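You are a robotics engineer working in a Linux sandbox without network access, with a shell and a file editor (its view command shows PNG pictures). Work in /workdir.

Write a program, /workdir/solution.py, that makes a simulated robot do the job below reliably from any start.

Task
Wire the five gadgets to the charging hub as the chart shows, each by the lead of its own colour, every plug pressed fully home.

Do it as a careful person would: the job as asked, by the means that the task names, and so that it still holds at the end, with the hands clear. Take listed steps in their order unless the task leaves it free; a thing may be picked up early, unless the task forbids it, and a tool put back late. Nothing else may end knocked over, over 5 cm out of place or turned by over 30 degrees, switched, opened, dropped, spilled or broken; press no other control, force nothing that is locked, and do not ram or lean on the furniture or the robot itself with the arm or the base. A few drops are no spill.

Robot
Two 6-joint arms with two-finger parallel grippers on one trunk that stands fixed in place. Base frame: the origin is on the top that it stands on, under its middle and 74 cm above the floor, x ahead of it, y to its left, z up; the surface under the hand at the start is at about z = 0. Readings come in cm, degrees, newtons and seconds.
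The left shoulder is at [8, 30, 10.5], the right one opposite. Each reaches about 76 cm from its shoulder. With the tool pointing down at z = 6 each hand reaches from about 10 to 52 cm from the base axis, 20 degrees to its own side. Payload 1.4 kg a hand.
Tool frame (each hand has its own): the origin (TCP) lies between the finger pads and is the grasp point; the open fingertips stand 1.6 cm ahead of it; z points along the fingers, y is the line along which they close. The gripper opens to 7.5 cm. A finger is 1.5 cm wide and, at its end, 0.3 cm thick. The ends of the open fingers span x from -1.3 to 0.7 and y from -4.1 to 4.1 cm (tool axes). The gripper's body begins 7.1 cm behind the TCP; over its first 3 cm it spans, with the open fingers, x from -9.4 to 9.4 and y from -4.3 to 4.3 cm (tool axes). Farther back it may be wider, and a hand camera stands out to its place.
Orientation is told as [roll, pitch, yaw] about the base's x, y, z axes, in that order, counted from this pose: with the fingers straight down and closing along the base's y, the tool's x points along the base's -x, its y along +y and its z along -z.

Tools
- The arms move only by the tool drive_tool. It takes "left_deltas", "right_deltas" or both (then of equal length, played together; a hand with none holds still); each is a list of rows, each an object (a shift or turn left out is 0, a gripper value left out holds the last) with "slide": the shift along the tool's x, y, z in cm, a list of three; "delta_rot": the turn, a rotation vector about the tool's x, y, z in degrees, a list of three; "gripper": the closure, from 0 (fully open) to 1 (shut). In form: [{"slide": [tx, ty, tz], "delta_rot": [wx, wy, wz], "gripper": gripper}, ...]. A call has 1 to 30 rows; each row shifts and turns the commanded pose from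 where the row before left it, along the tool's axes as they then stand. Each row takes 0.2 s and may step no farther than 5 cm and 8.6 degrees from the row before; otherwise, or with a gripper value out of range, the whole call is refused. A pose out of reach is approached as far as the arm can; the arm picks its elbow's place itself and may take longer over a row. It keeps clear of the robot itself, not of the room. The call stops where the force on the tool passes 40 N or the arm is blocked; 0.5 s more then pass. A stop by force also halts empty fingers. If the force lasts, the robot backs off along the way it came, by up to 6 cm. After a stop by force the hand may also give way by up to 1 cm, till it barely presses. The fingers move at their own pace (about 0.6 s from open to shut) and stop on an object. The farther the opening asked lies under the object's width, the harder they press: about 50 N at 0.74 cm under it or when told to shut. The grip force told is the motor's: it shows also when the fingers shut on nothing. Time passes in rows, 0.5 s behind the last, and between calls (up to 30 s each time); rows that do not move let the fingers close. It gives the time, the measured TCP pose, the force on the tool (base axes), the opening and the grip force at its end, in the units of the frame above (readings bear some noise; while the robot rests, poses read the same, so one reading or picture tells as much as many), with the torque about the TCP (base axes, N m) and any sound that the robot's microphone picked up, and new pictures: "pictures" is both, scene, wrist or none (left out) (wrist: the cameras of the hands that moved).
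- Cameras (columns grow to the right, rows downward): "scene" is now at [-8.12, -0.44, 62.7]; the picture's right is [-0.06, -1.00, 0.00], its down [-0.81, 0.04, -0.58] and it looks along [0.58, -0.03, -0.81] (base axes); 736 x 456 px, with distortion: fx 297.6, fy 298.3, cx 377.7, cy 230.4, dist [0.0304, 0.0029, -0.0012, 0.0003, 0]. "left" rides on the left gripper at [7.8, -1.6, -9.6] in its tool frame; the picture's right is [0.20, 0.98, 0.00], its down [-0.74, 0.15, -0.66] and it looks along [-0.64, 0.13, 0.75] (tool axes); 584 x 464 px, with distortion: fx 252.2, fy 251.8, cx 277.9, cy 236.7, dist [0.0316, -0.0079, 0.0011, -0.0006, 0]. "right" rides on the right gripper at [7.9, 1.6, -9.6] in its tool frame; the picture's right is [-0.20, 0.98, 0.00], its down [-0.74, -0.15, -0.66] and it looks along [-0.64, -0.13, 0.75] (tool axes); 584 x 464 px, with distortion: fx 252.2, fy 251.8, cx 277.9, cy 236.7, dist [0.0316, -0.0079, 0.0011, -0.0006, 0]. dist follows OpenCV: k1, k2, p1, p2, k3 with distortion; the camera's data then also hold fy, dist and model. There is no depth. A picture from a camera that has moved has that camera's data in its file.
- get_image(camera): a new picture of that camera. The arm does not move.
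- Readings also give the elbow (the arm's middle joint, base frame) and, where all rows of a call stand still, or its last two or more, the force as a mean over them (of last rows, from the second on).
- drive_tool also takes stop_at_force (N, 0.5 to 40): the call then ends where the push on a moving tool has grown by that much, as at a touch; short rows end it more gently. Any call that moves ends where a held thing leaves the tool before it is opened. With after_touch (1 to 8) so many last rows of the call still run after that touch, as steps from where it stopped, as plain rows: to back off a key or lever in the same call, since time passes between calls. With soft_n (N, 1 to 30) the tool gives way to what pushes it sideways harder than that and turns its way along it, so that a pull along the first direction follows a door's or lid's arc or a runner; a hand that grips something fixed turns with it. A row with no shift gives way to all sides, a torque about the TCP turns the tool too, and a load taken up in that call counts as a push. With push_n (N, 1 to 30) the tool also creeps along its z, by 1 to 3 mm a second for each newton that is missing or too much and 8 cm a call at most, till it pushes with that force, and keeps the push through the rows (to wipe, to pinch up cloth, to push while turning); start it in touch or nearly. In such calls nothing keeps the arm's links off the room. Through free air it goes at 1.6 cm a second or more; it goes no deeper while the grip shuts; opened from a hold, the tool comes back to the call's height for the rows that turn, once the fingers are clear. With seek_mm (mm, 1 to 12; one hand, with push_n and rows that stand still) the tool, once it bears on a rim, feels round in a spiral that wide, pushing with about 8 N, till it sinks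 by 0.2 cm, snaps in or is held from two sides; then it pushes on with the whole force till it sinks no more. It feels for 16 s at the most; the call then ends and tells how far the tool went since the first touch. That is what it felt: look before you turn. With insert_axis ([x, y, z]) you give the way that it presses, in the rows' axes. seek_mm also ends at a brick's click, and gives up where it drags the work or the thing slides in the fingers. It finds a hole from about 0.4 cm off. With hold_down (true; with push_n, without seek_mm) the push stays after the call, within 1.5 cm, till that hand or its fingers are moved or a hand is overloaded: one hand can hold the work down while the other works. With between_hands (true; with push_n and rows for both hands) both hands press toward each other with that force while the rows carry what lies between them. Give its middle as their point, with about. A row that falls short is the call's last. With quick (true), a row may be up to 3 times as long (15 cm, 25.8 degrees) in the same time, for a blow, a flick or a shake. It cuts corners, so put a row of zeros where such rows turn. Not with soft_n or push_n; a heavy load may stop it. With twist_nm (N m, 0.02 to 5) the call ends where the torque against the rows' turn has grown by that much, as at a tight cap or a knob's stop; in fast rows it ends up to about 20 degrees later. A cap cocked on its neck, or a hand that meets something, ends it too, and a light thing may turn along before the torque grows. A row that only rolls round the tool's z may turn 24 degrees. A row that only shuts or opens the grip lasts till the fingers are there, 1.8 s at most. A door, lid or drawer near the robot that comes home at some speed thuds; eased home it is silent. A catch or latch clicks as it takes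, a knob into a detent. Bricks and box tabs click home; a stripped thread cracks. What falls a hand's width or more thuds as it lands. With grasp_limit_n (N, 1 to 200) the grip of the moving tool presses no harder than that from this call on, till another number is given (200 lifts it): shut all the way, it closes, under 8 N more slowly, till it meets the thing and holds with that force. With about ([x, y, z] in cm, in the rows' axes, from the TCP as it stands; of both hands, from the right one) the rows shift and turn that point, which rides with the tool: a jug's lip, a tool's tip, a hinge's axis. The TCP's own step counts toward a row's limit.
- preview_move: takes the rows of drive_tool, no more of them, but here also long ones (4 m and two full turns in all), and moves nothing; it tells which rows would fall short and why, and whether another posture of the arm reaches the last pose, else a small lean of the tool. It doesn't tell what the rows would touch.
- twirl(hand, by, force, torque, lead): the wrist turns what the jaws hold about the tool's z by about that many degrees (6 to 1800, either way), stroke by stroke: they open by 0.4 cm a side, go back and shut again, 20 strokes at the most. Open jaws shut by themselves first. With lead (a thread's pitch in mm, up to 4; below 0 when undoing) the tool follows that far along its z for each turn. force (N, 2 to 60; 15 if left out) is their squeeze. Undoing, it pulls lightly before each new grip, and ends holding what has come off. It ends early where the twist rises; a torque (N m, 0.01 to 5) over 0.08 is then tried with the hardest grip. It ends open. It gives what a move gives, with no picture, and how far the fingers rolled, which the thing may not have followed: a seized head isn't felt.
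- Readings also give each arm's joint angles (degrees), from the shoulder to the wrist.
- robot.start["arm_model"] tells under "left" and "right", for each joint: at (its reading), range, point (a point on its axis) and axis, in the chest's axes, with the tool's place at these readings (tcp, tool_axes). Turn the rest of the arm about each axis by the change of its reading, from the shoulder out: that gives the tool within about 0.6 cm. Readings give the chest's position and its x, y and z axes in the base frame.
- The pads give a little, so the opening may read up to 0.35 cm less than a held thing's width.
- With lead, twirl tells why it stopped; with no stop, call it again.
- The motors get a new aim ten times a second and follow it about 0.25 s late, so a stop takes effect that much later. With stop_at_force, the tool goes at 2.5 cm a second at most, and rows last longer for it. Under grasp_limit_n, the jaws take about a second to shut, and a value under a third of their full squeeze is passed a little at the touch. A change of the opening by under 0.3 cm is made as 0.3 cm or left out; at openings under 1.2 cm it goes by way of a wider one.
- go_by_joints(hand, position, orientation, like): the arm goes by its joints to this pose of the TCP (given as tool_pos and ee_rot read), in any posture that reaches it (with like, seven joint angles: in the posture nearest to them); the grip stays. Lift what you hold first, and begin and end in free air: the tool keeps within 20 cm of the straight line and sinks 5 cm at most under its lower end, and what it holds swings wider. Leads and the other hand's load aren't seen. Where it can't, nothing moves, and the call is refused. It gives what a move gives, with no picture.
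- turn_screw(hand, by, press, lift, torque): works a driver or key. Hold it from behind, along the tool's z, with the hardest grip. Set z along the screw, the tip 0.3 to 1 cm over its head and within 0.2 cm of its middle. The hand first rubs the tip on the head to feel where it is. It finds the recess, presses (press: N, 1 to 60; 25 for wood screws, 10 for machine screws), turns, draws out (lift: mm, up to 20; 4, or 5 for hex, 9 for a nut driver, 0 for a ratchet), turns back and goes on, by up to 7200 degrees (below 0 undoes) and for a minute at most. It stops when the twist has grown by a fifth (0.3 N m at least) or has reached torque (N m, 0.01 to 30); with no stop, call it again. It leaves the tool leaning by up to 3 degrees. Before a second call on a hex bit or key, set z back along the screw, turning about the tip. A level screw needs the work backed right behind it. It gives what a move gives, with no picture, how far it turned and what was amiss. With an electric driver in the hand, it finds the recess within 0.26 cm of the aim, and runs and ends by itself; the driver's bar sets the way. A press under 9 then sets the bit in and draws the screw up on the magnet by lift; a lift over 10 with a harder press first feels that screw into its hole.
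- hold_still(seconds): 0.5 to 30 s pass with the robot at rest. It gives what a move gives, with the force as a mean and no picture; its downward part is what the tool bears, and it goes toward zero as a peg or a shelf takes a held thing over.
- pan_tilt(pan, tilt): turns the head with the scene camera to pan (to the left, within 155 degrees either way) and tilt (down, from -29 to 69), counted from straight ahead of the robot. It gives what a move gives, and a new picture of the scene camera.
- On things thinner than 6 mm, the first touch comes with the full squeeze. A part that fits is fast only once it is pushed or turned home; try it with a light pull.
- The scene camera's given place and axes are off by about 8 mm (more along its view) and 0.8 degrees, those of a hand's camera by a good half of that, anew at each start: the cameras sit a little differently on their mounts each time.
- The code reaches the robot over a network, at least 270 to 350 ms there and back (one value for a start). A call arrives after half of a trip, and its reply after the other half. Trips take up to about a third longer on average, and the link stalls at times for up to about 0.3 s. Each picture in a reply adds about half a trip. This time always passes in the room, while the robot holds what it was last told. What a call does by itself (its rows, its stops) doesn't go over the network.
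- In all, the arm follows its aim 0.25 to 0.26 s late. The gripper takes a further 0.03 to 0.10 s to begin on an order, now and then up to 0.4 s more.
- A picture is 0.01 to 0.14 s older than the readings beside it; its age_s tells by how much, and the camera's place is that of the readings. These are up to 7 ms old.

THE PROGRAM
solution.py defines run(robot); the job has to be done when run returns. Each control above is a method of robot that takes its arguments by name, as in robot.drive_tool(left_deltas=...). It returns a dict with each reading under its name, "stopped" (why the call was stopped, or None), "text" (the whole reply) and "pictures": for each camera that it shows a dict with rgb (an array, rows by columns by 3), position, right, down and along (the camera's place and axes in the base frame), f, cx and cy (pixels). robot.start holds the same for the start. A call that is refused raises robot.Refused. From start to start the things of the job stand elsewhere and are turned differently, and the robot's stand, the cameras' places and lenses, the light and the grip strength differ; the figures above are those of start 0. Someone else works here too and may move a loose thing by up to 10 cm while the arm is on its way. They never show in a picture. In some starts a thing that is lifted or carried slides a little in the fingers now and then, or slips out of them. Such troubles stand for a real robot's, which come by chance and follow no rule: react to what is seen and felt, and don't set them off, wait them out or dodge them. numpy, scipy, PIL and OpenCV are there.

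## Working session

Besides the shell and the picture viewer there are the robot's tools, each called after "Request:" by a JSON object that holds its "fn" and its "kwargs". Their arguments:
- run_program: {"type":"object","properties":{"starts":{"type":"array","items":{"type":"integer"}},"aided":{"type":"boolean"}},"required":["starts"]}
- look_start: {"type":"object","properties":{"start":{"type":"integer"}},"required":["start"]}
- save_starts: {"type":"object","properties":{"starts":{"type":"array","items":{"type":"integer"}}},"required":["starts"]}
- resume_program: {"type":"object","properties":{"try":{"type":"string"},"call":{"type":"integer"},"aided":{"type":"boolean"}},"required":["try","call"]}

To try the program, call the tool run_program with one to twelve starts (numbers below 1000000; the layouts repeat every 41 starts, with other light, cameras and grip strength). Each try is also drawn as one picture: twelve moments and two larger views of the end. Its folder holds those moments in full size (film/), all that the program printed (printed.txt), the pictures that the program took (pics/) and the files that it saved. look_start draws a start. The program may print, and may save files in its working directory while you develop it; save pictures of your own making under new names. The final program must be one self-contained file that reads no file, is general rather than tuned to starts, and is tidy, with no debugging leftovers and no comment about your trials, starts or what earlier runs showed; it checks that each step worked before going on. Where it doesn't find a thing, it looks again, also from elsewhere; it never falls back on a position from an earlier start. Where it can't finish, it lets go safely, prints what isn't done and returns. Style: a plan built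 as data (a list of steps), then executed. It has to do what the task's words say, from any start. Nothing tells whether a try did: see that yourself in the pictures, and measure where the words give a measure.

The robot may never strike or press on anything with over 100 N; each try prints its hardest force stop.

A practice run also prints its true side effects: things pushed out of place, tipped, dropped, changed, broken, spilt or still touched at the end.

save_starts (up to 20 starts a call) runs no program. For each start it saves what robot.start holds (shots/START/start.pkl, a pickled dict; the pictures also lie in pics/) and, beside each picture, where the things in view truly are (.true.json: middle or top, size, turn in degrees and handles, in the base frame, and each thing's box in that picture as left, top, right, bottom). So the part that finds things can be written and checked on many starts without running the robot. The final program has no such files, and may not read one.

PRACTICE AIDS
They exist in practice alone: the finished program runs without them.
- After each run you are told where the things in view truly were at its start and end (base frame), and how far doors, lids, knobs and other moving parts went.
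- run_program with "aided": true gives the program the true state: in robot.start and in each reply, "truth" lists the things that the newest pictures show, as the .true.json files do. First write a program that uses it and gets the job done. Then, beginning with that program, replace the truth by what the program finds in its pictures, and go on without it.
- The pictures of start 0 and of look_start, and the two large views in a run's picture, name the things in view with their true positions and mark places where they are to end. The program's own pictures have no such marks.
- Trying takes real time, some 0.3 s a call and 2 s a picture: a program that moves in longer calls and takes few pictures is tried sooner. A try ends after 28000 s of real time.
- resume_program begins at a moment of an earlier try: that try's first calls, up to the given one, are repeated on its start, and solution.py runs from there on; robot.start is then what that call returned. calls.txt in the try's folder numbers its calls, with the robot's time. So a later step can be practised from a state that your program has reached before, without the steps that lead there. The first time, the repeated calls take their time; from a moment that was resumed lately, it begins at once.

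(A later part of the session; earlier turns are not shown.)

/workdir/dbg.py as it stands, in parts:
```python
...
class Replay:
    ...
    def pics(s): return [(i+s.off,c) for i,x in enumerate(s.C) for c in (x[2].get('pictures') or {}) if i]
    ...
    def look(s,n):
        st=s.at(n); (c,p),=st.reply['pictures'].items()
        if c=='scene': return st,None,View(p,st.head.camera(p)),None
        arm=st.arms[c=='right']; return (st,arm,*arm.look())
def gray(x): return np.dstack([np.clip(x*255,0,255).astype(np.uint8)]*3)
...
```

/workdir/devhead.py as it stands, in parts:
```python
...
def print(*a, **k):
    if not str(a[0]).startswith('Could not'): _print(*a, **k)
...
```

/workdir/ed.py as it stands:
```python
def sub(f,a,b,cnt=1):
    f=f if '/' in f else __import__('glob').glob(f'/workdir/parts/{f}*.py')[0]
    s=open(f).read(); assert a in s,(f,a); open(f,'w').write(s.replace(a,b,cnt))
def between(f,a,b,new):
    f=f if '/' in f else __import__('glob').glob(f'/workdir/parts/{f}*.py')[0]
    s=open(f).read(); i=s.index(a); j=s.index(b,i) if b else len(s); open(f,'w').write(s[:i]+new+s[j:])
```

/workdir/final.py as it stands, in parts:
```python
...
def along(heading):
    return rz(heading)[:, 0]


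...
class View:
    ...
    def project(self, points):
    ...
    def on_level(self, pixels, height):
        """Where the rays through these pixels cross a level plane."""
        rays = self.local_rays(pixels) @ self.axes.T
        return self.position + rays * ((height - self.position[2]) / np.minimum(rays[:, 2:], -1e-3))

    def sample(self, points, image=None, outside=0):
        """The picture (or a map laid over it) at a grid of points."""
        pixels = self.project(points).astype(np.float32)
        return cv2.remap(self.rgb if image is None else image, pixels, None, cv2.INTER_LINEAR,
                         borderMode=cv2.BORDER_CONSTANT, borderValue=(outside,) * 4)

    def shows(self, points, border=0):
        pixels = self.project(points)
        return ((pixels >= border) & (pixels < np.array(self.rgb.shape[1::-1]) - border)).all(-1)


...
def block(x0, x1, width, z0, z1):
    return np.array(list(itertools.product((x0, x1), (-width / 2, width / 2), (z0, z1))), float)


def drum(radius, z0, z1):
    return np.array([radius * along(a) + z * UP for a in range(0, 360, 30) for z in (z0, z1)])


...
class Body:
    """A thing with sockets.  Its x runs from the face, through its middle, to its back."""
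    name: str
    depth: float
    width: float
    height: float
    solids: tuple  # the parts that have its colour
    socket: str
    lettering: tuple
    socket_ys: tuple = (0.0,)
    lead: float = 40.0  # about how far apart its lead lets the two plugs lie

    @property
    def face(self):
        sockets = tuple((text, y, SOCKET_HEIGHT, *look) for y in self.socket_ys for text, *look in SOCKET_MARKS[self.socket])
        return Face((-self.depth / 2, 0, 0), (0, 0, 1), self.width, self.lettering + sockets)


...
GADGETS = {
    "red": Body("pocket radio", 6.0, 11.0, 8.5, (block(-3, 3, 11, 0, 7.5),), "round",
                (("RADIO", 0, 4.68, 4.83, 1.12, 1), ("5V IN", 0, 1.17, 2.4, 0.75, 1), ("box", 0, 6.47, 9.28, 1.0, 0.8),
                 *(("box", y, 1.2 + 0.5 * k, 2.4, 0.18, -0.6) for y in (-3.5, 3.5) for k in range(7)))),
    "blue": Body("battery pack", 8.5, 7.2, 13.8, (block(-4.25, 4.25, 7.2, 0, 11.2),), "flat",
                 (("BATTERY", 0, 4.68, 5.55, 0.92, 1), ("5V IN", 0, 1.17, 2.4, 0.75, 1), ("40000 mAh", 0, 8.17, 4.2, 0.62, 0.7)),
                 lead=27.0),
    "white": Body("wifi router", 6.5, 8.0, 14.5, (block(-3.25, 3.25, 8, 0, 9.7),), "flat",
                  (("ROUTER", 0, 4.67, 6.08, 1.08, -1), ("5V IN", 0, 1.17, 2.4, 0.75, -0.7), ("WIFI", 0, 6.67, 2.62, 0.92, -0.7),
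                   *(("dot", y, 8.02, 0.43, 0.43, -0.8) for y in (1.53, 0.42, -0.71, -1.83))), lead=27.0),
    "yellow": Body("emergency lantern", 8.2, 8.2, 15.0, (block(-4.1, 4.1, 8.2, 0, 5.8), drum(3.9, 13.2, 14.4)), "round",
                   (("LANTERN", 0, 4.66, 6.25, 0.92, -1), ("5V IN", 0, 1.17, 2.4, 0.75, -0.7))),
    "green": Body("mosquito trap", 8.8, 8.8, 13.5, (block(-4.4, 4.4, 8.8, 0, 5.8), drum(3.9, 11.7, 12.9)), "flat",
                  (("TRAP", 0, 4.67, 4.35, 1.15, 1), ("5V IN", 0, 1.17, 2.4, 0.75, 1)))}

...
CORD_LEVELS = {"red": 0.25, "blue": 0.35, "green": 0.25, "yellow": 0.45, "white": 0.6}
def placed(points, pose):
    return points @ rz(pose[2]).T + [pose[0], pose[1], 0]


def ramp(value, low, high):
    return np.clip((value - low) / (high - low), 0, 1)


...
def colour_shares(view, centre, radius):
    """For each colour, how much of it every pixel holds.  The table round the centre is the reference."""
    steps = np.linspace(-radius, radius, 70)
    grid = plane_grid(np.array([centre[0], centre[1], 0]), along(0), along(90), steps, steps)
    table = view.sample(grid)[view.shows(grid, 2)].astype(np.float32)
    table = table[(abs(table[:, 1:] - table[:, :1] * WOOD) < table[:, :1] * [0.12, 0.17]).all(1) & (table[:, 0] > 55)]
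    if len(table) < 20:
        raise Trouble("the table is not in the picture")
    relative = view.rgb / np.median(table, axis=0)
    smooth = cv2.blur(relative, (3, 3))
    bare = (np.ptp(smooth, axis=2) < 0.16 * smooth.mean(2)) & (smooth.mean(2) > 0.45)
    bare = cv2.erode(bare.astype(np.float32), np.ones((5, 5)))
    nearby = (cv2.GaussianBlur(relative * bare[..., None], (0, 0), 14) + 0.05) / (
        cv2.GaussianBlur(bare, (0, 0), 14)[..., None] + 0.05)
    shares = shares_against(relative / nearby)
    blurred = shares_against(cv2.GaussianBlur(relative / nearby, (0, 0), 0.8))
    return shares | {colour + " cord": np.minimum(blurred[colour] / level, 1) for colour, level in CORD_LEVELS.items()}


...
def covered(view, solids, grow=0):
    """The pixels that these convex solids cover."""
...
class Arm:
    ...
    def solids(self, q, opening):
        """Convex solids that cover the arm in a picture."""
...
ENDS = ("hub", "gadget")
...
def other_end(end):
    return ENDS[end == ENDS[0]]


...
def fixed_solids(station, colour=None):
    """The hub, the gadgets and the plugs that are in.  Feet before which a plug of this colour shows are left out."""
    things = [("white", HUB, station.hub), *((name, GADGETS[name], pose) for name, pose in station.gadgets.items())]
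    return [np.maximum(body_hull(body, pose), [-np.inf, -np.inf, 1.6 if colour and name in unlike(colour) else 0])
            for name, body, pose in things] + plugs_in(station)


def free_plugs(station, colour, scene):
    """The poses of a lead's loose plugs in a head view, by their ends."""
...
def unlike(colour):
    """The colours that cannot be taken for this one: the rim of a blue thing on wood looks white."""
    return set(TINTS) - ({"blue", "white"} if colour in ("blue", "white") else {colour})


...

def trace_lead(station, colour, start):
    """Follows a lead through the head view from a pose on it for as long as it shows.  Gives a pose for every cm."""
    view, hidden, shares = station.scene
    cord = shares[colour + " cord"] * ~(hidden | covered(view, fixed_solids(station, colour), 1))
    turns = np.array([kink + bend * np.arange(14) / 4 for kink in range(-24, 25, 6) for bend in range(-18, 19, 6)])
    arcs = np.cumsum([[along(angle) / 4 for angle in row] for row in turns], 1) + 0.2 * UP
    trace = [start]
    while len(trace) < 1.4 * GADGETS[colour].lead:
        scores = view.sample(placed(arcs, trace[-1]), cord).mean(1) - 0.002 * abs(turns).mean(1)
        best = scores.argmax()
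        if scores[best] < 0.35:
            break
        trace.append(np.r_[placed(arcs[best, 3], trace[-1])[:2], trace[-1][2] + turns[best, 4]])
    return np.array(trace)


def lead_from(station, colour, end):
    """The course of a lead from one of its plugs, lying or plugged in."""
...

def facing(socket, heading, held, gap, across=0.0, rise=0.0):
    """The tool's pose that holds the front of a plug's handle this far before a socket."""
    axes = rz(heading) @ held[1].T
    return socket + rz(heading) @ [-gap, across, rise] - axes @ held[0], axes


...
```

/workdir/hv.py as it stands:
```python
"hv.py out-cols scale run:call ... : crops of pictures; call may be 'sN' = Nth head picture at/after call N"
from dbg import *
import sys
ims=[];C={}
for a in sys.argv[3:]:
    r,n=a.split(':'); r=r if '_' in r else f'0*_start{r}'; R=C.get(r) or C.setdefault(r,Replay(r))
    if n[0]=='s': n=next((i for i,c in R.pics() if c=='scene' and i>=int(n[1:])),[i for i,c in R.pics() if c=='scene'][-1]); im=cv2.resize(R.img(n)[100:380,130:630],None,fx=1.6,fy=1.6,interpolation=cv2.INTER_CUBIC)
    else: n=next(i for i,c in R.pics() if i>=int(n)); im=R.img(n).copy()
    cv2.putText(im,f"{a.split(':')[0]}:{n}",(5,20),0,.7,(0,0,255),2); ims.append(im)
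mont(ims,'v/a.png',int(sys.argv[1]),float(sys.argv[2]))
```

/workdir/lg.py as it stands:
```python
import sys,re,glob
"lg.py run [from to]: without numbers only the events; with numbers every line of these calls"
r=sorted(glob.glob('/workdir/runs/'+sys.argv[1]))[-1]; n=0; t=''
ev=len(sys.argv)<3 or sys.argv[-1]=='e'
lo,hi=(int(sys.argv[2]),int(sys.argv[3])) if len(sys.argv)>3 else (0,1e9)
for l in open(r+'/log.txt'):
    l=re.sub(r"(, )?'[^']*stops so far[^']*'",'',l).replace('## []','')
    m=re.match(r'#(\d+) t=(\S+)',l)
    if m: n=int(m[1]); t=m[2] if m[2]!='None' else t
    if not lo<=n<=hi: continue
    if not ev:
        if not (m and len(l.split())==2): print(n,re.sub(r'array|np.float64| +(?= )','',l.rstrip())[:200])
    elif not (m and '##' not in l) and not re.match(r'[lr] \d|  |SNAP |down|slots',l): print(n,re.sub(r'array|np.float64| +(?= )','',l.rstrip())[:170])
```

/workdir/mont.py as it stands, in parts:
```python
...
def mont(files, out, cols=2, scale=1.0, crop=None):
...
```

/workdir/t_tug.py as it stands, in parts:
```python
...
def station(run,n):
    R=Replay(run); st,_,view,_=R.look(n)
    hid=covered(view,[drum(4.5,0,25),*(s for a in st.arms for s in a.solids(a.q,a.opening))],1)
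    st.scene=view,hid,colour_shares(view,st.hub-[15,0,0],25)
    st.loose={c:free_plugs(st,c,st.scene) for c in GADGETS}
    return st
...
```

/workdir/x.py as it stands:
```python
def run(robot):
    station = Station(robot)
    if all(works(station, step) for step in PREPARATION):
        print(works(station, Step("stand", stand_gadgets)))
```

```bash
cd /workdir && python3 lg.py 022_start150 40 200 e | head -70; python3 - <<'EOF'
from dbg import *
R=Replay('022_start150')
for i,c in R.pics():
    if 55<i<140 and c=='scene':
        t=R.C[i][2].get('truth')
        print(i,[x for x in t if x['name']=='white wide plug'])
EOF
```

```text
42 calibrated [1919 2278 2166 1369 1466 921 926 1539 342 1415 578 843 890 1264 1797 820 1255 1608 1640 862 1370 519 684 1505 1164] [-0.35 -0.14 -0.11 0.45 0.13 0.75] [ 0.21 
42 hub [47.38 4.61 0. ] [-1.07 -0.32 0. ] 0.7791317
42 STEP find the gadgets and the leads
43 STEP stand the gadgets against the rail
44 PUSH red [44.12 33.72 -9.14] [48.53 34.06 0. ] left
46 check_gadget red [0.41 0.07] 0.43 14322
49 pushed [ 0.77 -0.04 0.41] 8.042220769210685
50 PUSH yellow [ 44.68 -22.88 12.39] [ 47.43 -23.5 0. ] right
55 check_gadget yellow [ 0.42 -0.1 ] 0.65 12575
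58 pushed [ 0.76 -0.1 0.55] 7.187905840858541
59 PUSH green [ 40.78 -33.79 -0.59] [ 47.13 -33.76 0. ] right
60 check_gadget green [ 0.37 -0.2 ] 0.59 14622
63 pushed [0.74 0.05 0.32] 7.8842329401286815
68 STEP plug the white lead into the wifi router
69 crowding 0.08
69 TAKE white gadget [38.27 9.21 84.48] right
71 close look [38.27 9.21 84.48] [([-0.2, 0.48, 6.15], 1.0, 1.68), ([-4.38, 0.57, -7.91], 1.0, 2.08)]
75 width 1.32 1.4
76 face [ 0.3 -0.21 -0.09] 0.66 [-5.8 0.14 5.64]
77 held [-0.01 0.24] 0.58 0.98
78 face [-0.01 0.27 0.06] 0.52 [-1.3 -0.01 0.32]
81 face [-0.15 -0.16 -0.03] 0.47 [ 0. -0.08 0.67]
81 touch [0.16 0.07 0.75] [-4.3 -1.7 -1.1]
82 spiral [0. 0.] [0. 0.] [ 0.06 -0.1 0.04] [-1.4 -0.5 0.3]
83 spiral [0. 0.] [-0.08 0.03] [ 0.13 -0.04 0.1 ] [-2.6 -0.1 1.3]
84 press 11 [ 0.45 -0.23 0.23] [-11.5 -1.3 1.8] False
85 #85 t=247.1 ## ['heard: snap']
85 press 17 [ 1.01 -0.29 0.3 ] [-17.2 -1. 1.7] True
86 eased [ 0.67 -0.12 0.09] [-3.1 -1.2 1.8]
88 STEP plug the white lead into port 5
92 crowding 0.13
92 TAKE white hub [ 35.48 7.87 111.67] right
94 close look [ 35.48 7.87 111.67] [([-0.67, 1.29, -2.45], 0.72, 1.25)]
99 width 0.92 1.8
109 crowding 0.12
109 TAKE white hub [35.14 3.26 35.07] right
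111 close look [35.14 3.26 35.07] [([0.23, 0.51, 2.65], 1.0, 1.9)]
114 width 1.8 1.8
115 face [ 0.06 -0.27 0.05] 0.79 [-5.67 0.2 5.57]
116 TROUBLE the white plug has slipped
119 STEP plug the white lead into port 5
123 crowding 0.13
123 TAKE white hub [37.99 2.75 23.05] right
125 close look [37.99 2.75 23.05] [([0.21, 0.3, 1.51], 1.0, 1.98)]
129 width 0.92 1.8
138 crowding 0.12
138 TAKE white hub [35.16 6.48 35.87] right
140 close look [35.16 6.48 35.87] [([0.42, 0.63, 2.86], 1.0, 1.68)]
143 width 0.92 1.8
152 crowding 0.12
152 TAKE white hub [32.57 1.28 26.8 ] right
154 close look [32.57 1.28 26.8 ] [([0.27, 0.4, 2.57], 1.0, 1.94)]
157 width 1.8 1.8
158 face [ 0.03 -0.27 0.02] 0.78 [-5.68 0.09 5.37]
159 held [-0.41 0.32] 0.52 0.25
160 face [-0.21 0.32 0.13] 0.72 [-1.62 0.07 0.04]
163 face [ 0.28 -0.31 0.02] 0.71 [ 0.31 -0.07 0.81]
163 touch [0.03 0.24 0.92] [-3.6 -1.6 -0.1]
164 spiral [0. 0.] [0. 0.] [-0.01 0.03 -0.18] [-2.8 -0.1 -0.2]
165 spiral [0. 0.] [ 0.02 -0.14] [-0.03 0. 0.11] [-1.8 1.3 -0.2]
166 spiral [ 0. -0.3] [ 0.02 -0.05] [-0.02 0.05 -0.29] [-1.6 0. 1.1]
167 spiral [0. 0.3] [ 0.07 -0.04] [0.17 0.03 0.45] [-2.2 1. 0.4]
168 press 11 [ 0.41 -0.11 0.62] [-12.5 -0.3 1.7] False
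169 press 17 [ 0.51 -0.17 0.66] [-19.6 -0.1 2.7] False
170 press 28 [ 0.8 -0.37 0.83] [-29.4 -1.6 4.2] False
171 press 28 [ 0.8 -0.37 0.83] [-28.2 -1.8 4.8] False
172 eased [0.13 0.13 0.45] [-3.6 1.1 2.3]
174 TROUBLE the white plug does not go into the hub
177 STEP plug the green lead into the mosquito trap
181 crowding 0.13
68 [{'name': 'white wide plug', 'centre': [33.6, 8.1, 0.5], 'size': [1.8, 1.0, 4.5], 'yaw': 0.0, 'tilt': 90, 'foot_top_z': [0.0, 1.0]}]
69 [{'name': 'white wide plug', 'centre': [33.6, 8.1, 0.5], 'size': [1.8, 1.0, 4.5], 'yaw': 0.0, 'tilt': 90, 'foot_top_z': [0.0, 1.0]}]
92 [{'name': 'white wide plug', 'centre': [35.4, 6.8, 0.9], 'size': [1.8, 1.0, 4.5], 'yaw': -76.0, 'tilt': 89, 'foot_top_z': [0.0, 1.9]}]
109 [{'name': 'white wide plug', 'centre': [33.9, 2.6, 1.0], 'size': [1.8, 1.0, 4.5], 'yaw': -57.0, 'tilt': 90, 'foot_top_z': [0.0, 2.0]}]
123 [{'name': 'white wide plug', 'centre': [36.6, 2.3, 1.0], 'size': [1.8, 1.0, 4.5], 'yaw': -72.0, 'tilt': 90, 'foot_top_z': [0.0, 2.0]}]
138 [{'name': 'white wide plug', 'centre': [33.9, 5.8, 1.0], 'size': [1.8, 1.0, 4.5], 'yaw': -51.0, 'tilt': 90, 'foot_top_z': [0.0, 2.1]}]
```

```bash
cd /workdir && python3 hv.py 3 1 150:71 150:94 150:111 150:154 150:159 150:163
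```

```text
(no output)
```

View /workdir/v/a.png

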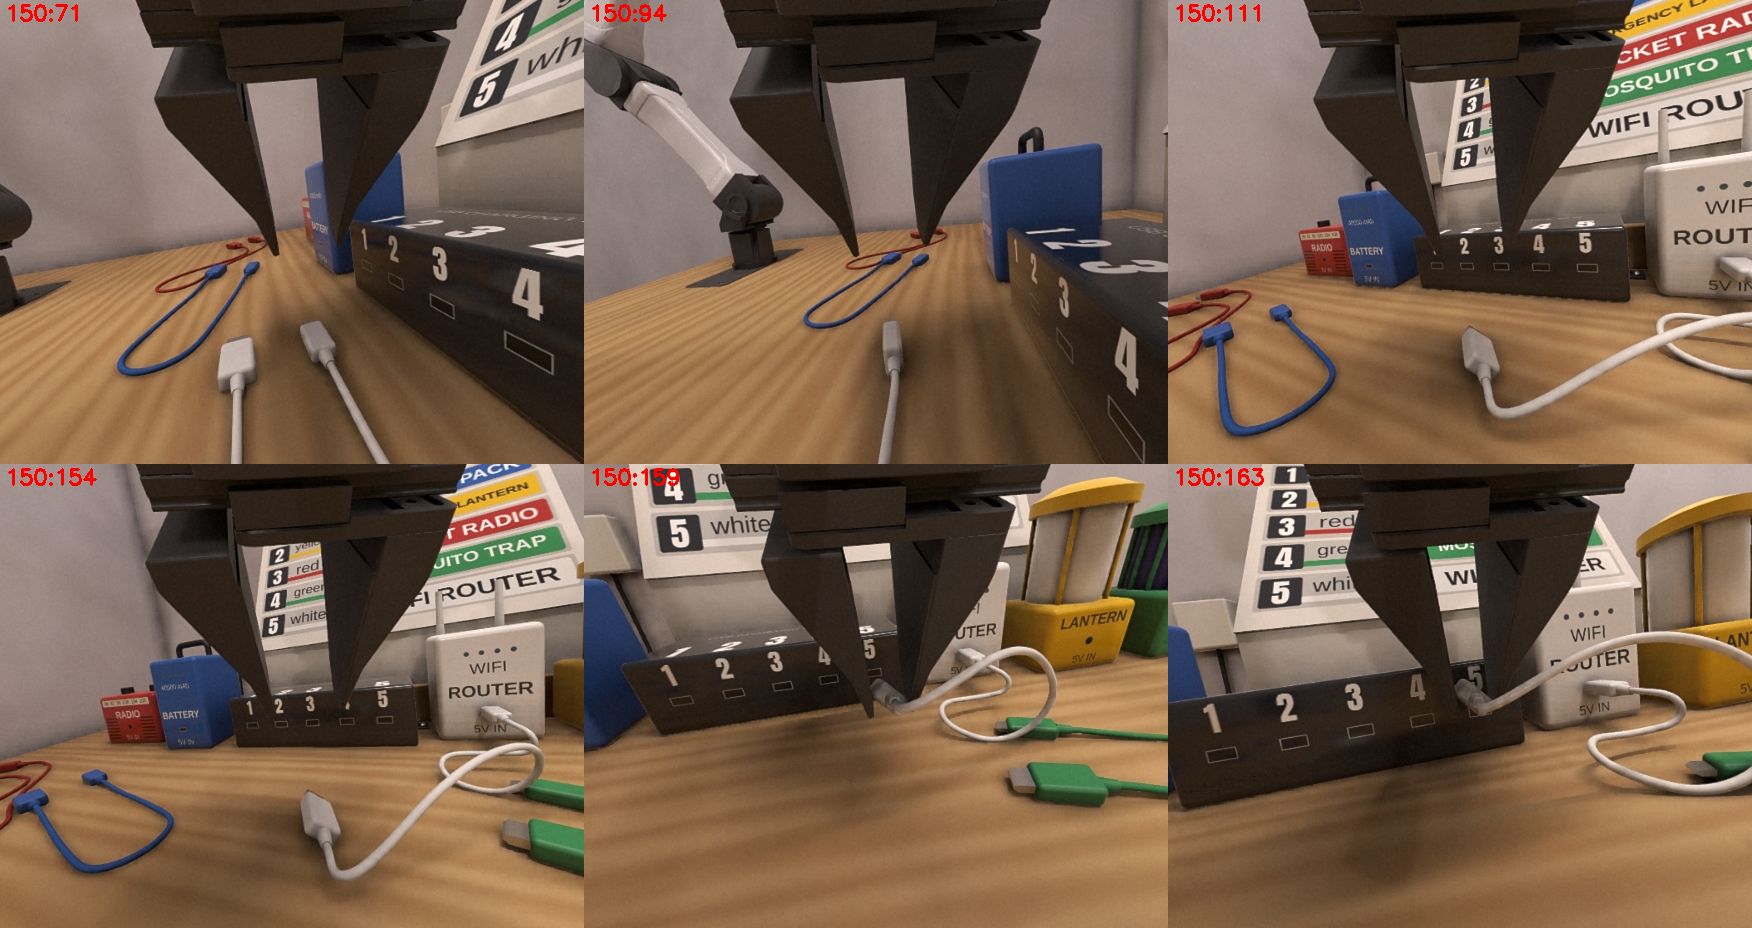

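```bash
cd /workdir && cat res.sh; cat build.py; cat > t_len.py <<'EOF'
from dbg import *
import sys,prog
prog.note=lambda *a:None
def scene(R,n):
    "station with the head view of the survey at or after call n"
    k=next(i for i,c in R.pics() if c=='scene' and i>=n); st,_,view,_=R.look(k)
    robot=[drum(4.5,0,25),*(s for a in st.arms for s in a.solids(a.q,a.opening))]
    st.scene=view,covered(view,robot,1),colour_shares(view,st.hub-[15,0,0],25)
    st.loose={c:free_plugs(st,c,st.scene) for c in GADGETS}
    return st
if __name__=='__main__':
  for r in sorted(glob.glob('runs/022_*')):
    R=Replay(r[5:]); st=scene(R,R.snaps[1]+1); s=r[9:]
    for c in GADGETS:
        L=st.loose[c]; s+=f' | {c[0]}'
        for e,p in L.items():
            t=lead_from(st,c,e); o=L.get(other_end(e))
            if o is not None:
                d=np.hypot(*(t[:,:2]-(o-3.2*along(o[2]))[:2]).T); k=d[8:].argmin()+8 if len(d)>8 else 0
                s+=f' {k}/{len(t)}({d[k]:.1f})'
            else: s+=f' -/{len(t)}'
    print(s)
EOF
python3 t_len.py
```

```text
#!/bin/bash
# res.sh run call [code]: solution.py that goes on from a saved state
cat > /workdir/x.py <<EOT
def run(robot):
    station = resumed(robot, '/workdir/runs/$1/state$2.pkl')
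    ${3:-survey_plugs(station); print(wire(station))}
EOT
cd /workdir && python3 build.py x.py && python3 -c "import prog"
import glob,sys,re
src=''.join(open(f).read() for f in sorted(glob.glob('/workdir/parts/p*.py')))
clean=''.join(l for l in src.splitlines(True) if not l.rstrip().endswith('#DEV'))
open('/workdir/final.py','w').write(clean.rstrip()+'\n')
dev=src+'\n'+open('/workdir/devhead.py').read()
open('/workdir/prog.py','w').write(dev)
if len(sys.argv)>1:
    extra=open(sys.argv[1]).read() if sys.argv[1].endswith('.py') else ''
    open('/workdir/solution.py','w').write(clean.rstrip()+'\n' if sys.argv[1]=='final' else dev+'\n'+extra+'\n_run=run\ndef run(robot):\n    try: _run(Recorder(robot))\n    except Exception as e:\n        import traceback; note(traceback.format_exc()); print("CRASH", repr(e)[:150])\n')
start146 | r 46/50(0.6) 46/50(0.4) | b 32/36(0.1) 32/37(0.2) | w 32/37(0.1) 32/37(0.3) | y 47/51(0.3) 47/51(0.2) | g 8/19(9.3) 8/10(10.7)
start147 | r 46/50(0.4) 46/50(0.4) | b 32/36(0.1) 32/36(0.2) | w 32/36(0.3) 32/36(0.4) | y 0/3(6.0) 8/34(10.9) | g 8/27(9.3) 8/24(9.0)
start149 | r | b 31/36(0.7) 31/36(0.7) | w 31/36(0.2) 31/36(0.4) | y 47/51(0.6) 48/51(0.4) | g 52/56(0.4) 52/56(0.3)
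start150 | r 46/50(0.5) 46/56(0.5) | b 32/36(0.3) 32/37(0.1) | w 32/36(0.6) 32/36(0.5) | y 47/51(0.4) 48/51(0.6) | g 8/25(9.5) 8/20(8.9)
start152 | r 45/49(0.3) 45/56(0.4) | b 31/36(0.1) 31/36(0.4) | w 31/36(0.2) 31/36(0.1) | y 0/6(4.4) 8/28(9.1) | g 51/55(0.1) 51/55(0.2)
start154 | r 46/50(0.5) 46/50(0.4) | b 8/36(9.9) 8/30(10.9) | w 32/38(0.5) 31/38(0.3) | y 47/51(0.3) 47/51(0.3) | g 0/5(4.4) 8/10(9.5)
start155 | r -/41 | b 32/36(0.1) 32/37(0.2) | w 8/10(9.2) 8/18(9.2) | y 47/51(0.3) 47/51(0.6) | g 8/10(9.5) 8/12(10.5)
start157 | r 8/12(9.6) 8/30(9.3) | b 0/1(5.4) 32/36(1.3) | w 32/36(0.3) 32/37(0.3) | y 8/14(9.2) 8/27(9.1) | g 52/56(0.1) 52/56(0.1)
start158 | r -/48 | b 32/36(0.3) 32/36(0.3) | w 32/36(0.3) 32/36(0.4) | y 0/2(4.6) 8/25(9.2) | g 8/26(9.1) 8/9(9.0)
start161 | r 8/15(9.2) 8/20(8.9) | b 32/37(0.1) 32/37(0.1) | w 31/36(0.3) 31/36(0.6) | y 48/52(0.5) 48/52(0.3) | g 52/56(0.5) 52/56(0.3)
start162 | r 46/50(0.4) 46/50(0.5) | b 32/36(0.3) 32/36(0.1) | w 32/36(0.5) 32/36(0.5) | y 47/51(0.5) 8/33(9.1) | g 8/25(10.5) 51/55(0.5)
start163 | r 46/50(0.2) 46/50(0.6) | b 32/36(0.1) 32/36(0.2) | w 32/36(0.3) 32/36(0.3) | y 48/52(0.5) 48/51(0.6) | g 50/54(3.8) 51/56(0.3)
```

```bash
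cd /workdir && cat ed.py && cp -r parts parts_022 && python3 - <<'EOF'
from ed import *
between('p8','def trace_lead(','def facing(','''def trace_lead(station, colour, start, finish=None):
    """The likeliest course of a cord through the head view from a pose on it, toward its other end if that is known.

    Gives a pose for every cm of its length, and whether the cord shows there.
    """
    view, hidden, shares = station.scene
    unseen = hidden | covered(view, fixed_solids(station, colour), 1)
    cord = np.where(unseen, np.float32(0.2), shares[colour + " cord"])
    turns = np.arange(-36, 37, 9)
    courses, scores = np.array([[[*start, 1.0]]]), np.zeros(1)
    for left in range(GADGETS[colour].cord)[::-1]:
        last = courses[:, -1, None]
        angles = np.radians(last[..., 2] + turns / 2)
        places = last[..., :2] + np.stack([np.cos(angles), np.sin(angles)], -1)
        shown = view.sample(np.dstack([places, np.full(angles.shape, 0.2)]), cord)
        steps = np.dstack([places, last[..., 2] + turns, shown]).reshape(-1, 4)
        totals = (scores[:, None] + shown - 0.3 * (turns / 36) ** 2).ravel()
        ranks = totals if finish is None else totals - np.maximum(np.hypot(*(steps[:, :2] - finish[:2]).T) - left - 2, 0)
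        order = np.argsort(-ranks)
        firsts = np.unique(np.round(steps[order, :3] / [0.4, 0.4, 15]), axis=0, return_index=True)[1]
        keep = order[np.sort(firsts)[:400]]
        courses, scores = np.concatenate([courses[keep // len(turns)], steps[keep, None]], 1), totals[keep]
    return courses[0, :, :3], courses[0, :, 3] > 0.35


def cord_end(station, colour, end):
    """The pose at which the cord seems to leave a plug, lying or plugged in, or None if the plug does not show."""
    if (colour, end) in station.plugged:
        _, pose, socket = station.socket(colour, end)
        view = station.scene[0]
        return np.r_[view.on_level(view.project(socket - 3.6 * along(pose[2])), 0.2)[0, :2], pose[2] + 180]
    pose = station.loose[colour].get(end)
    return None if pose is None else pose - 3.2 * along(pose[2]) + [0, 0, 180]


def lead_from(station, colour, end):
    """The course of a lead from one of its plugs, and where it shows."""
    return trace_lead(station, colour, cord_end(station, colour, end), cord_end(station, colour, other_end(end)))


''')
sub('p3','''    lead: float = 40.0  # about how far apart its lead lets the two plugs lie
''','''    cord: int = 0  # the length of its lead between the plugs
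''')
sub('p3','''for y in (-3.5, 3.5) for k in range(7)))),''','''for y in (-3.5, 3.5) for k in range(7))), cord=46),''')
sub('p3','''                 lead=27.0),''','''                 cord=32),''')
sub('p3','''-1.83))), lead=27.0),''','''-1.83))), cord=32),''')
sub('p3','''("5V IN", 0, 1.17, 2.4, 0.75, -0.7))),
    "green"''','''("5V IN", 0, 1.17, 2.4, 0.75, -0.7)), cord=48),
    "green"''')
sub('p3','''("5V IN", 0, 1.17, 2.4, 0.75, 1)))}''','''("5V IN", 0, 1.17, 2.4, 0.75, 1)), cord=52)}''')
EOF
python3 build.py && cat > t_tr2.py <<'EOF'
from t_len import *
import time
ims=[]
for a in sys.argv[1:]:
    r,n=(a+':0').split(':')[:2]; R=Replay(f'0*_start{r}' if '_' not in r else r); st=scene(R,int(n) or R.snaps[1]+1); view=st.scene[0]
    K=2; im=cv2.resize(view.rgb[...,::-1],None,fx=K,fy=K,interpolation=cv2.INTER_CUBIC); t0=time.time()
    for c in GADGETS:
        e=next((e for e in ENDS[::-1] if cord_end(st,c,e) is not None),None)
        if e is None: continue
        t,sh=lead_from(st,c,e)
        for k,(p,s) in enumerate(zip(view.project(np.c_[t[:,:2],np.full(len(t),.2)]),sh)):
            cv2.circle(im,tuple(((p+.5)*K).astype(int)),5 if k==len(t)//2 else 1,(0,0,0) if s else (255,0,255),-1)
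    print(a,round(time.time()-t0,2))
    im=im[100*K:380*K,130*K:630*K].copy(); cv2.putText(im,a,(5,20),0,.7,(0,0,255),2); ims.append(im)
mont(ims,'v/a.png',2,.9)
EOF
python3 t_tr2.py 147 150 157 158 161 162
```

```text
def sub(f,a,b,cnt=1):
    f=f if '/' in f else __import__('glob').glob(f'/workdir/parts/{f}*.py')[0]
    s=open(f).read(); assert a in s,(f,a); open(f,'w').write(s.replace(a,b,cnt))
def between(f,a,b,new):
    f=f if '/' in f else __import__('glob').glob(f'/workdir/parts/{f}*.py')[0]
    s=open(f).read(); i=s.index(a); j=s.index(b,i) if b else len(s); open(f,'w').write(s[:i]+new+s[j:])
147 0.87
150 0.55
157 0.56
158 0.55
161 0.56
162 0.55
```

View /workdir/v/a.png

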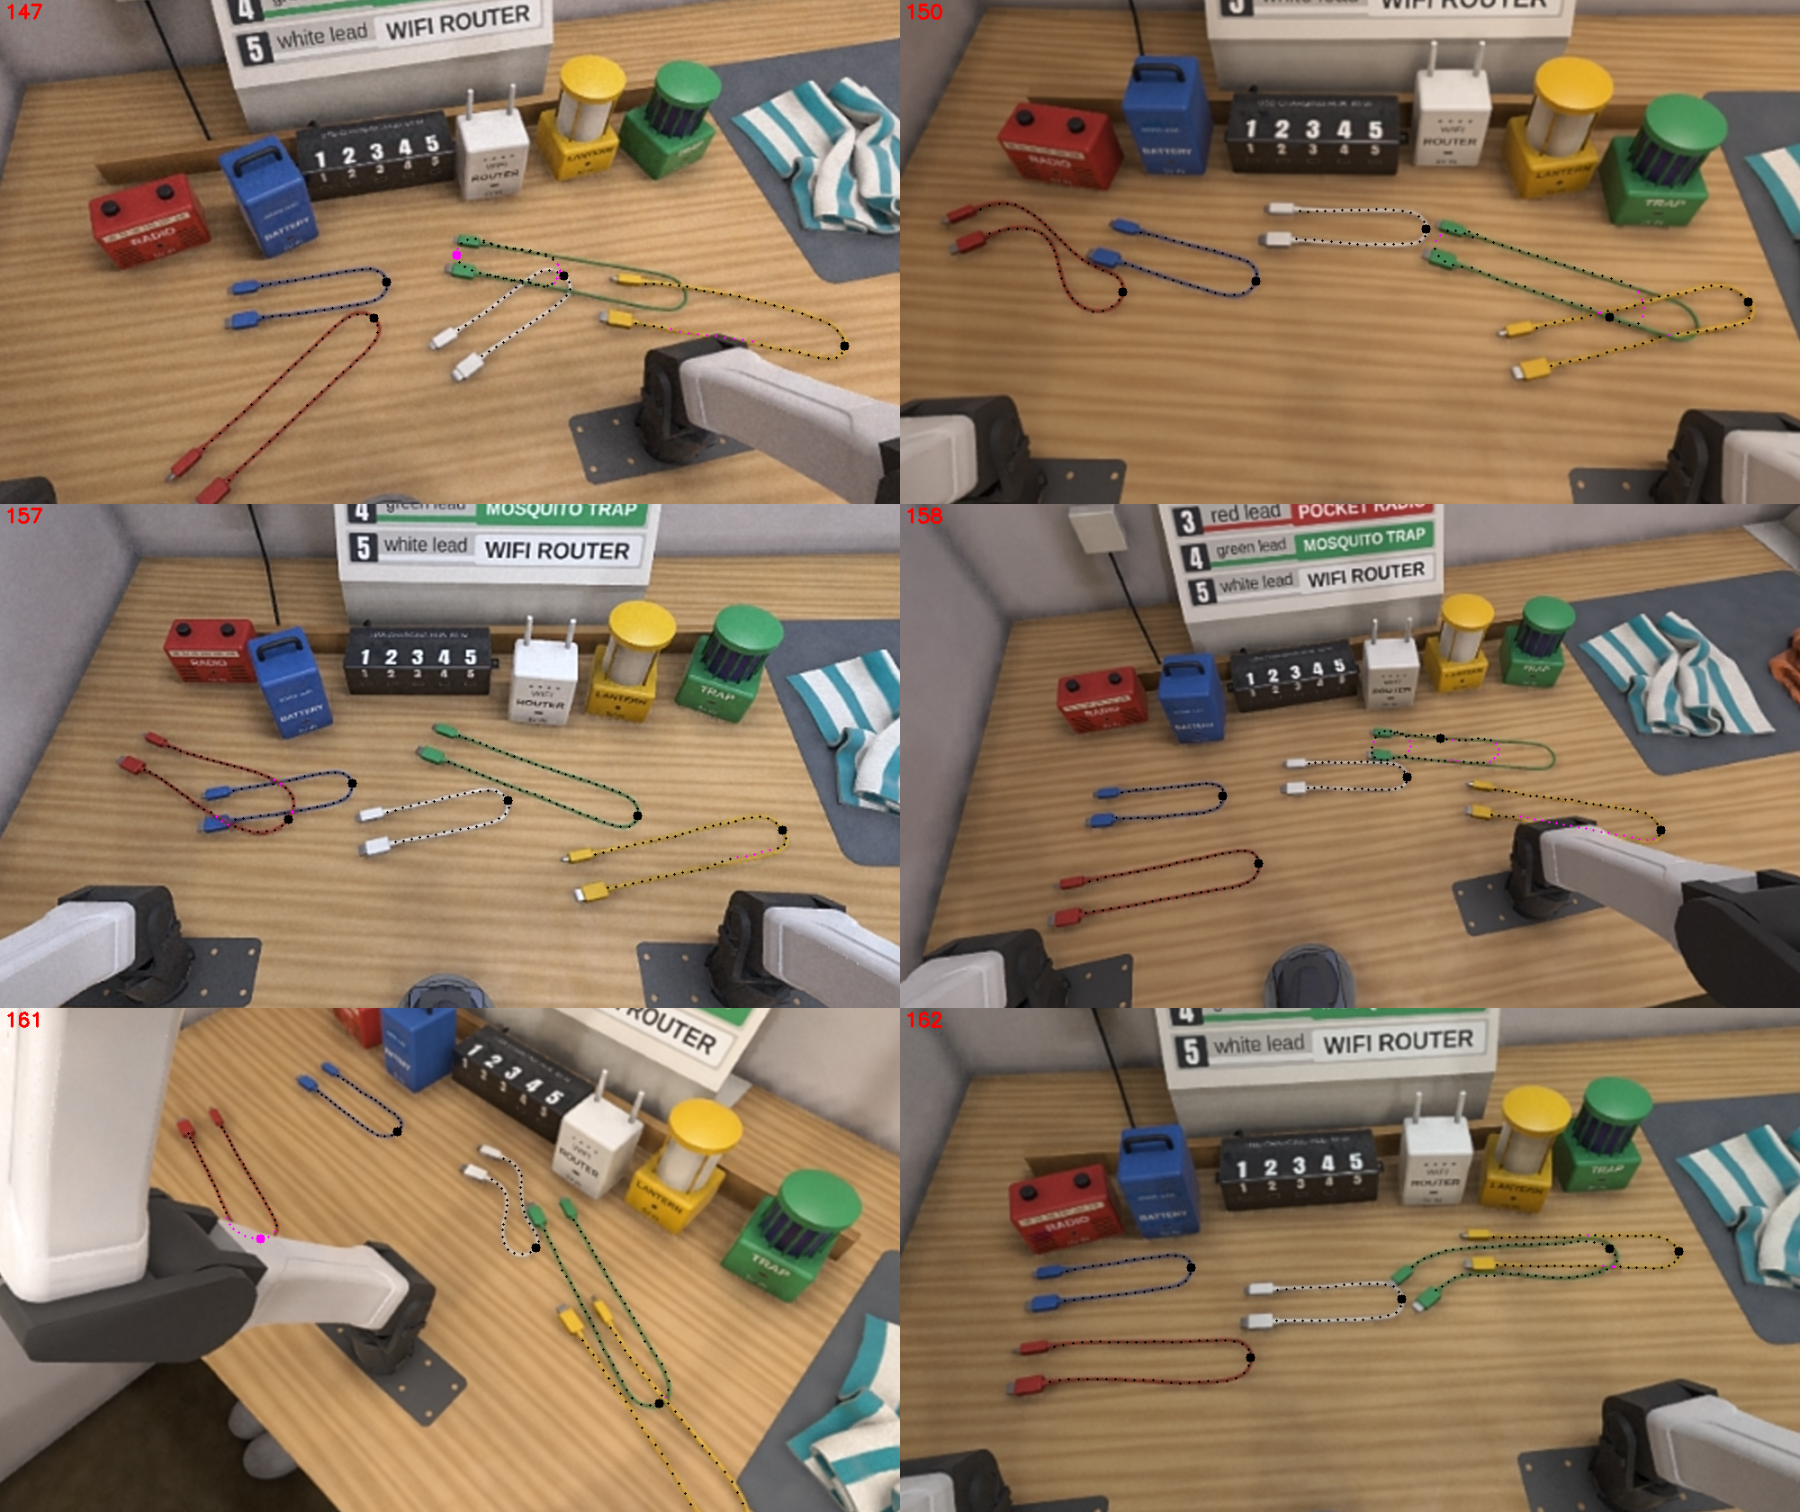

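```bash
cd /workdir && cat > t.py <<'EOF'
from t_len import *
ims=[]
for r in (147,150,158):
    R=Replay(f'022_start{r}'); st=scene(R,R.snaps[1]+1); view,h,sh=st.scene
    rgb=view.rgb.astype(np.float32); bg=cv2.medianBlur(view.rgb,9).astype(np.float32)
    L=np.log(cv2.GaussianBlur(rgb,(0,0),.7)+5)-np.log(bg+5)
    g=L[...,1]-L[...,0]
    for x in (view.rgb[...,::-1],gray(sh['green cord']),gray(g/0.25)):
        ims.append(cv2.resize(np.ascontiguousarray(x[170:330,340:620]),None,fx=2.2,fy=2.2,interpolation=cv2.INTER_CUBIC))
mont(ims,'v/a.png',3,1)
EOF
python3 t.py
```

```text
(no output)
```

View /workdir/v/a.png

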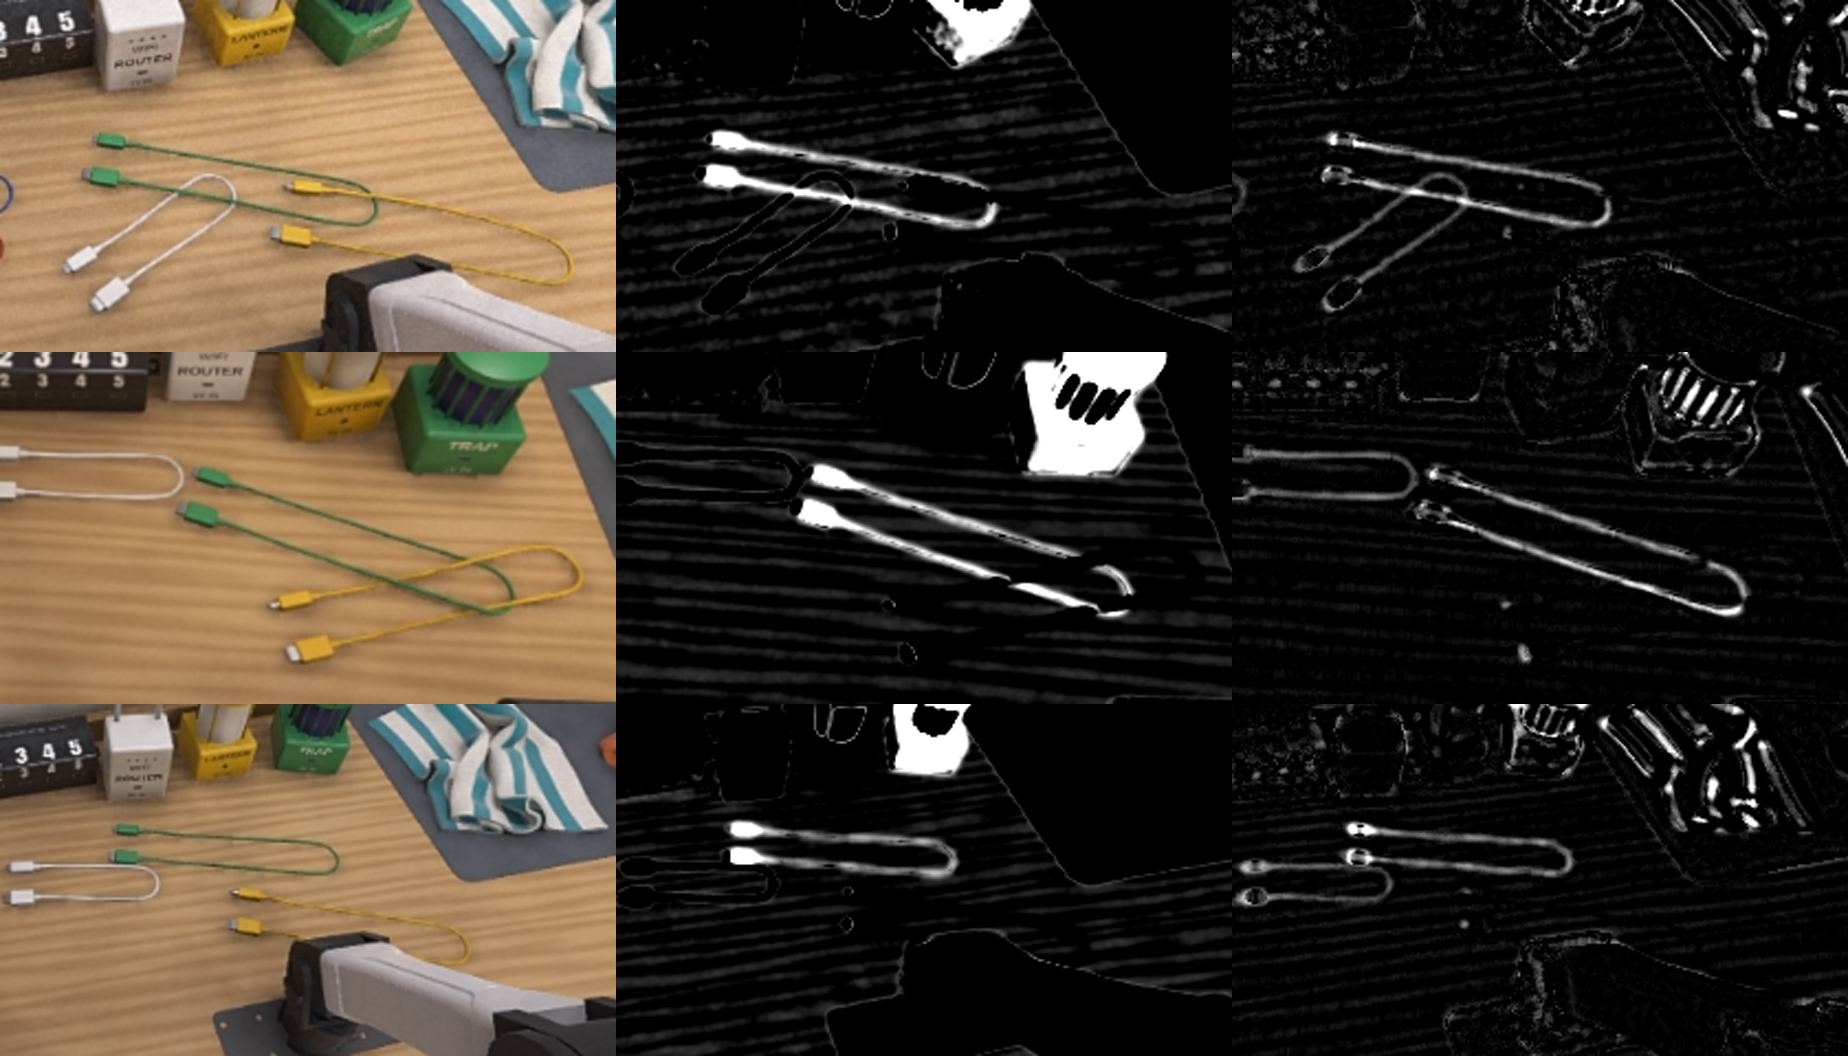

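```bash
cd /workdir && python3 - <<'EOF'
from ed import *
sub('p3','''    return shares | {colour + " cord": np.minimum(blurred[colour] / level, 1) for colour, level in CORD_LEVELS.items()}''',
'''    return shares | {colour + " cord": cv2.morphologyEx(np.minimum(blurred[colour] / level, 1), cv2.MORPH_CLOSE, np.ones((3, 3)))
                     for colour, level in CORD_LEVELS.items()}''')
sub('p8','''    cord = np.where(unseen, np.float32(0.2), shares[colour + " cord"])
''','''    crossed = np.max([shares[name + " cord"] for name in unlike(colour)], 0)
    cord = np.where(unseen, np.float32(0.3), np.maximum(shares[colour + " cord"], 0.3 * crossed))
    cord[covered(view, [placed(block(-2.7, 1, 2.0, 0, 1), pose) for pose in station.loose[colour].values()])] = 0
''')
sub('p8','''        steps = np.dstack([places, last[..., 2] + turns, shown]).reshape(-1, 4)
        totals = (scores[:, None] + shown - 0.3 * (turns / 36) ** 2).ravel()
''','''        retraced = (abs(places[:, :, None] - courses[:, None, :-4, :2]).max(-1) < 0.6).any(-1)
        steps = np.dstack([places, last[..., 2] + turns, shown]).reshape(-1, 4)
        totals = (scores[:, None] + ramp(shown, 0.1, 0.7) * (1 - 0.8 * retraced) - 0.3 * (turns / 36) ** 2).ravel()
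''')
sub('p8','np.sort(firsts)[:400]','np.sort(firsts)[:250]')
EOF
python3 build.py && python3 t_tr2.py 147 150 158 146 155 149
```

```text
147 0.7
150 0.71
158 0.77
146 0.72
155 0.71
149 0.55
```

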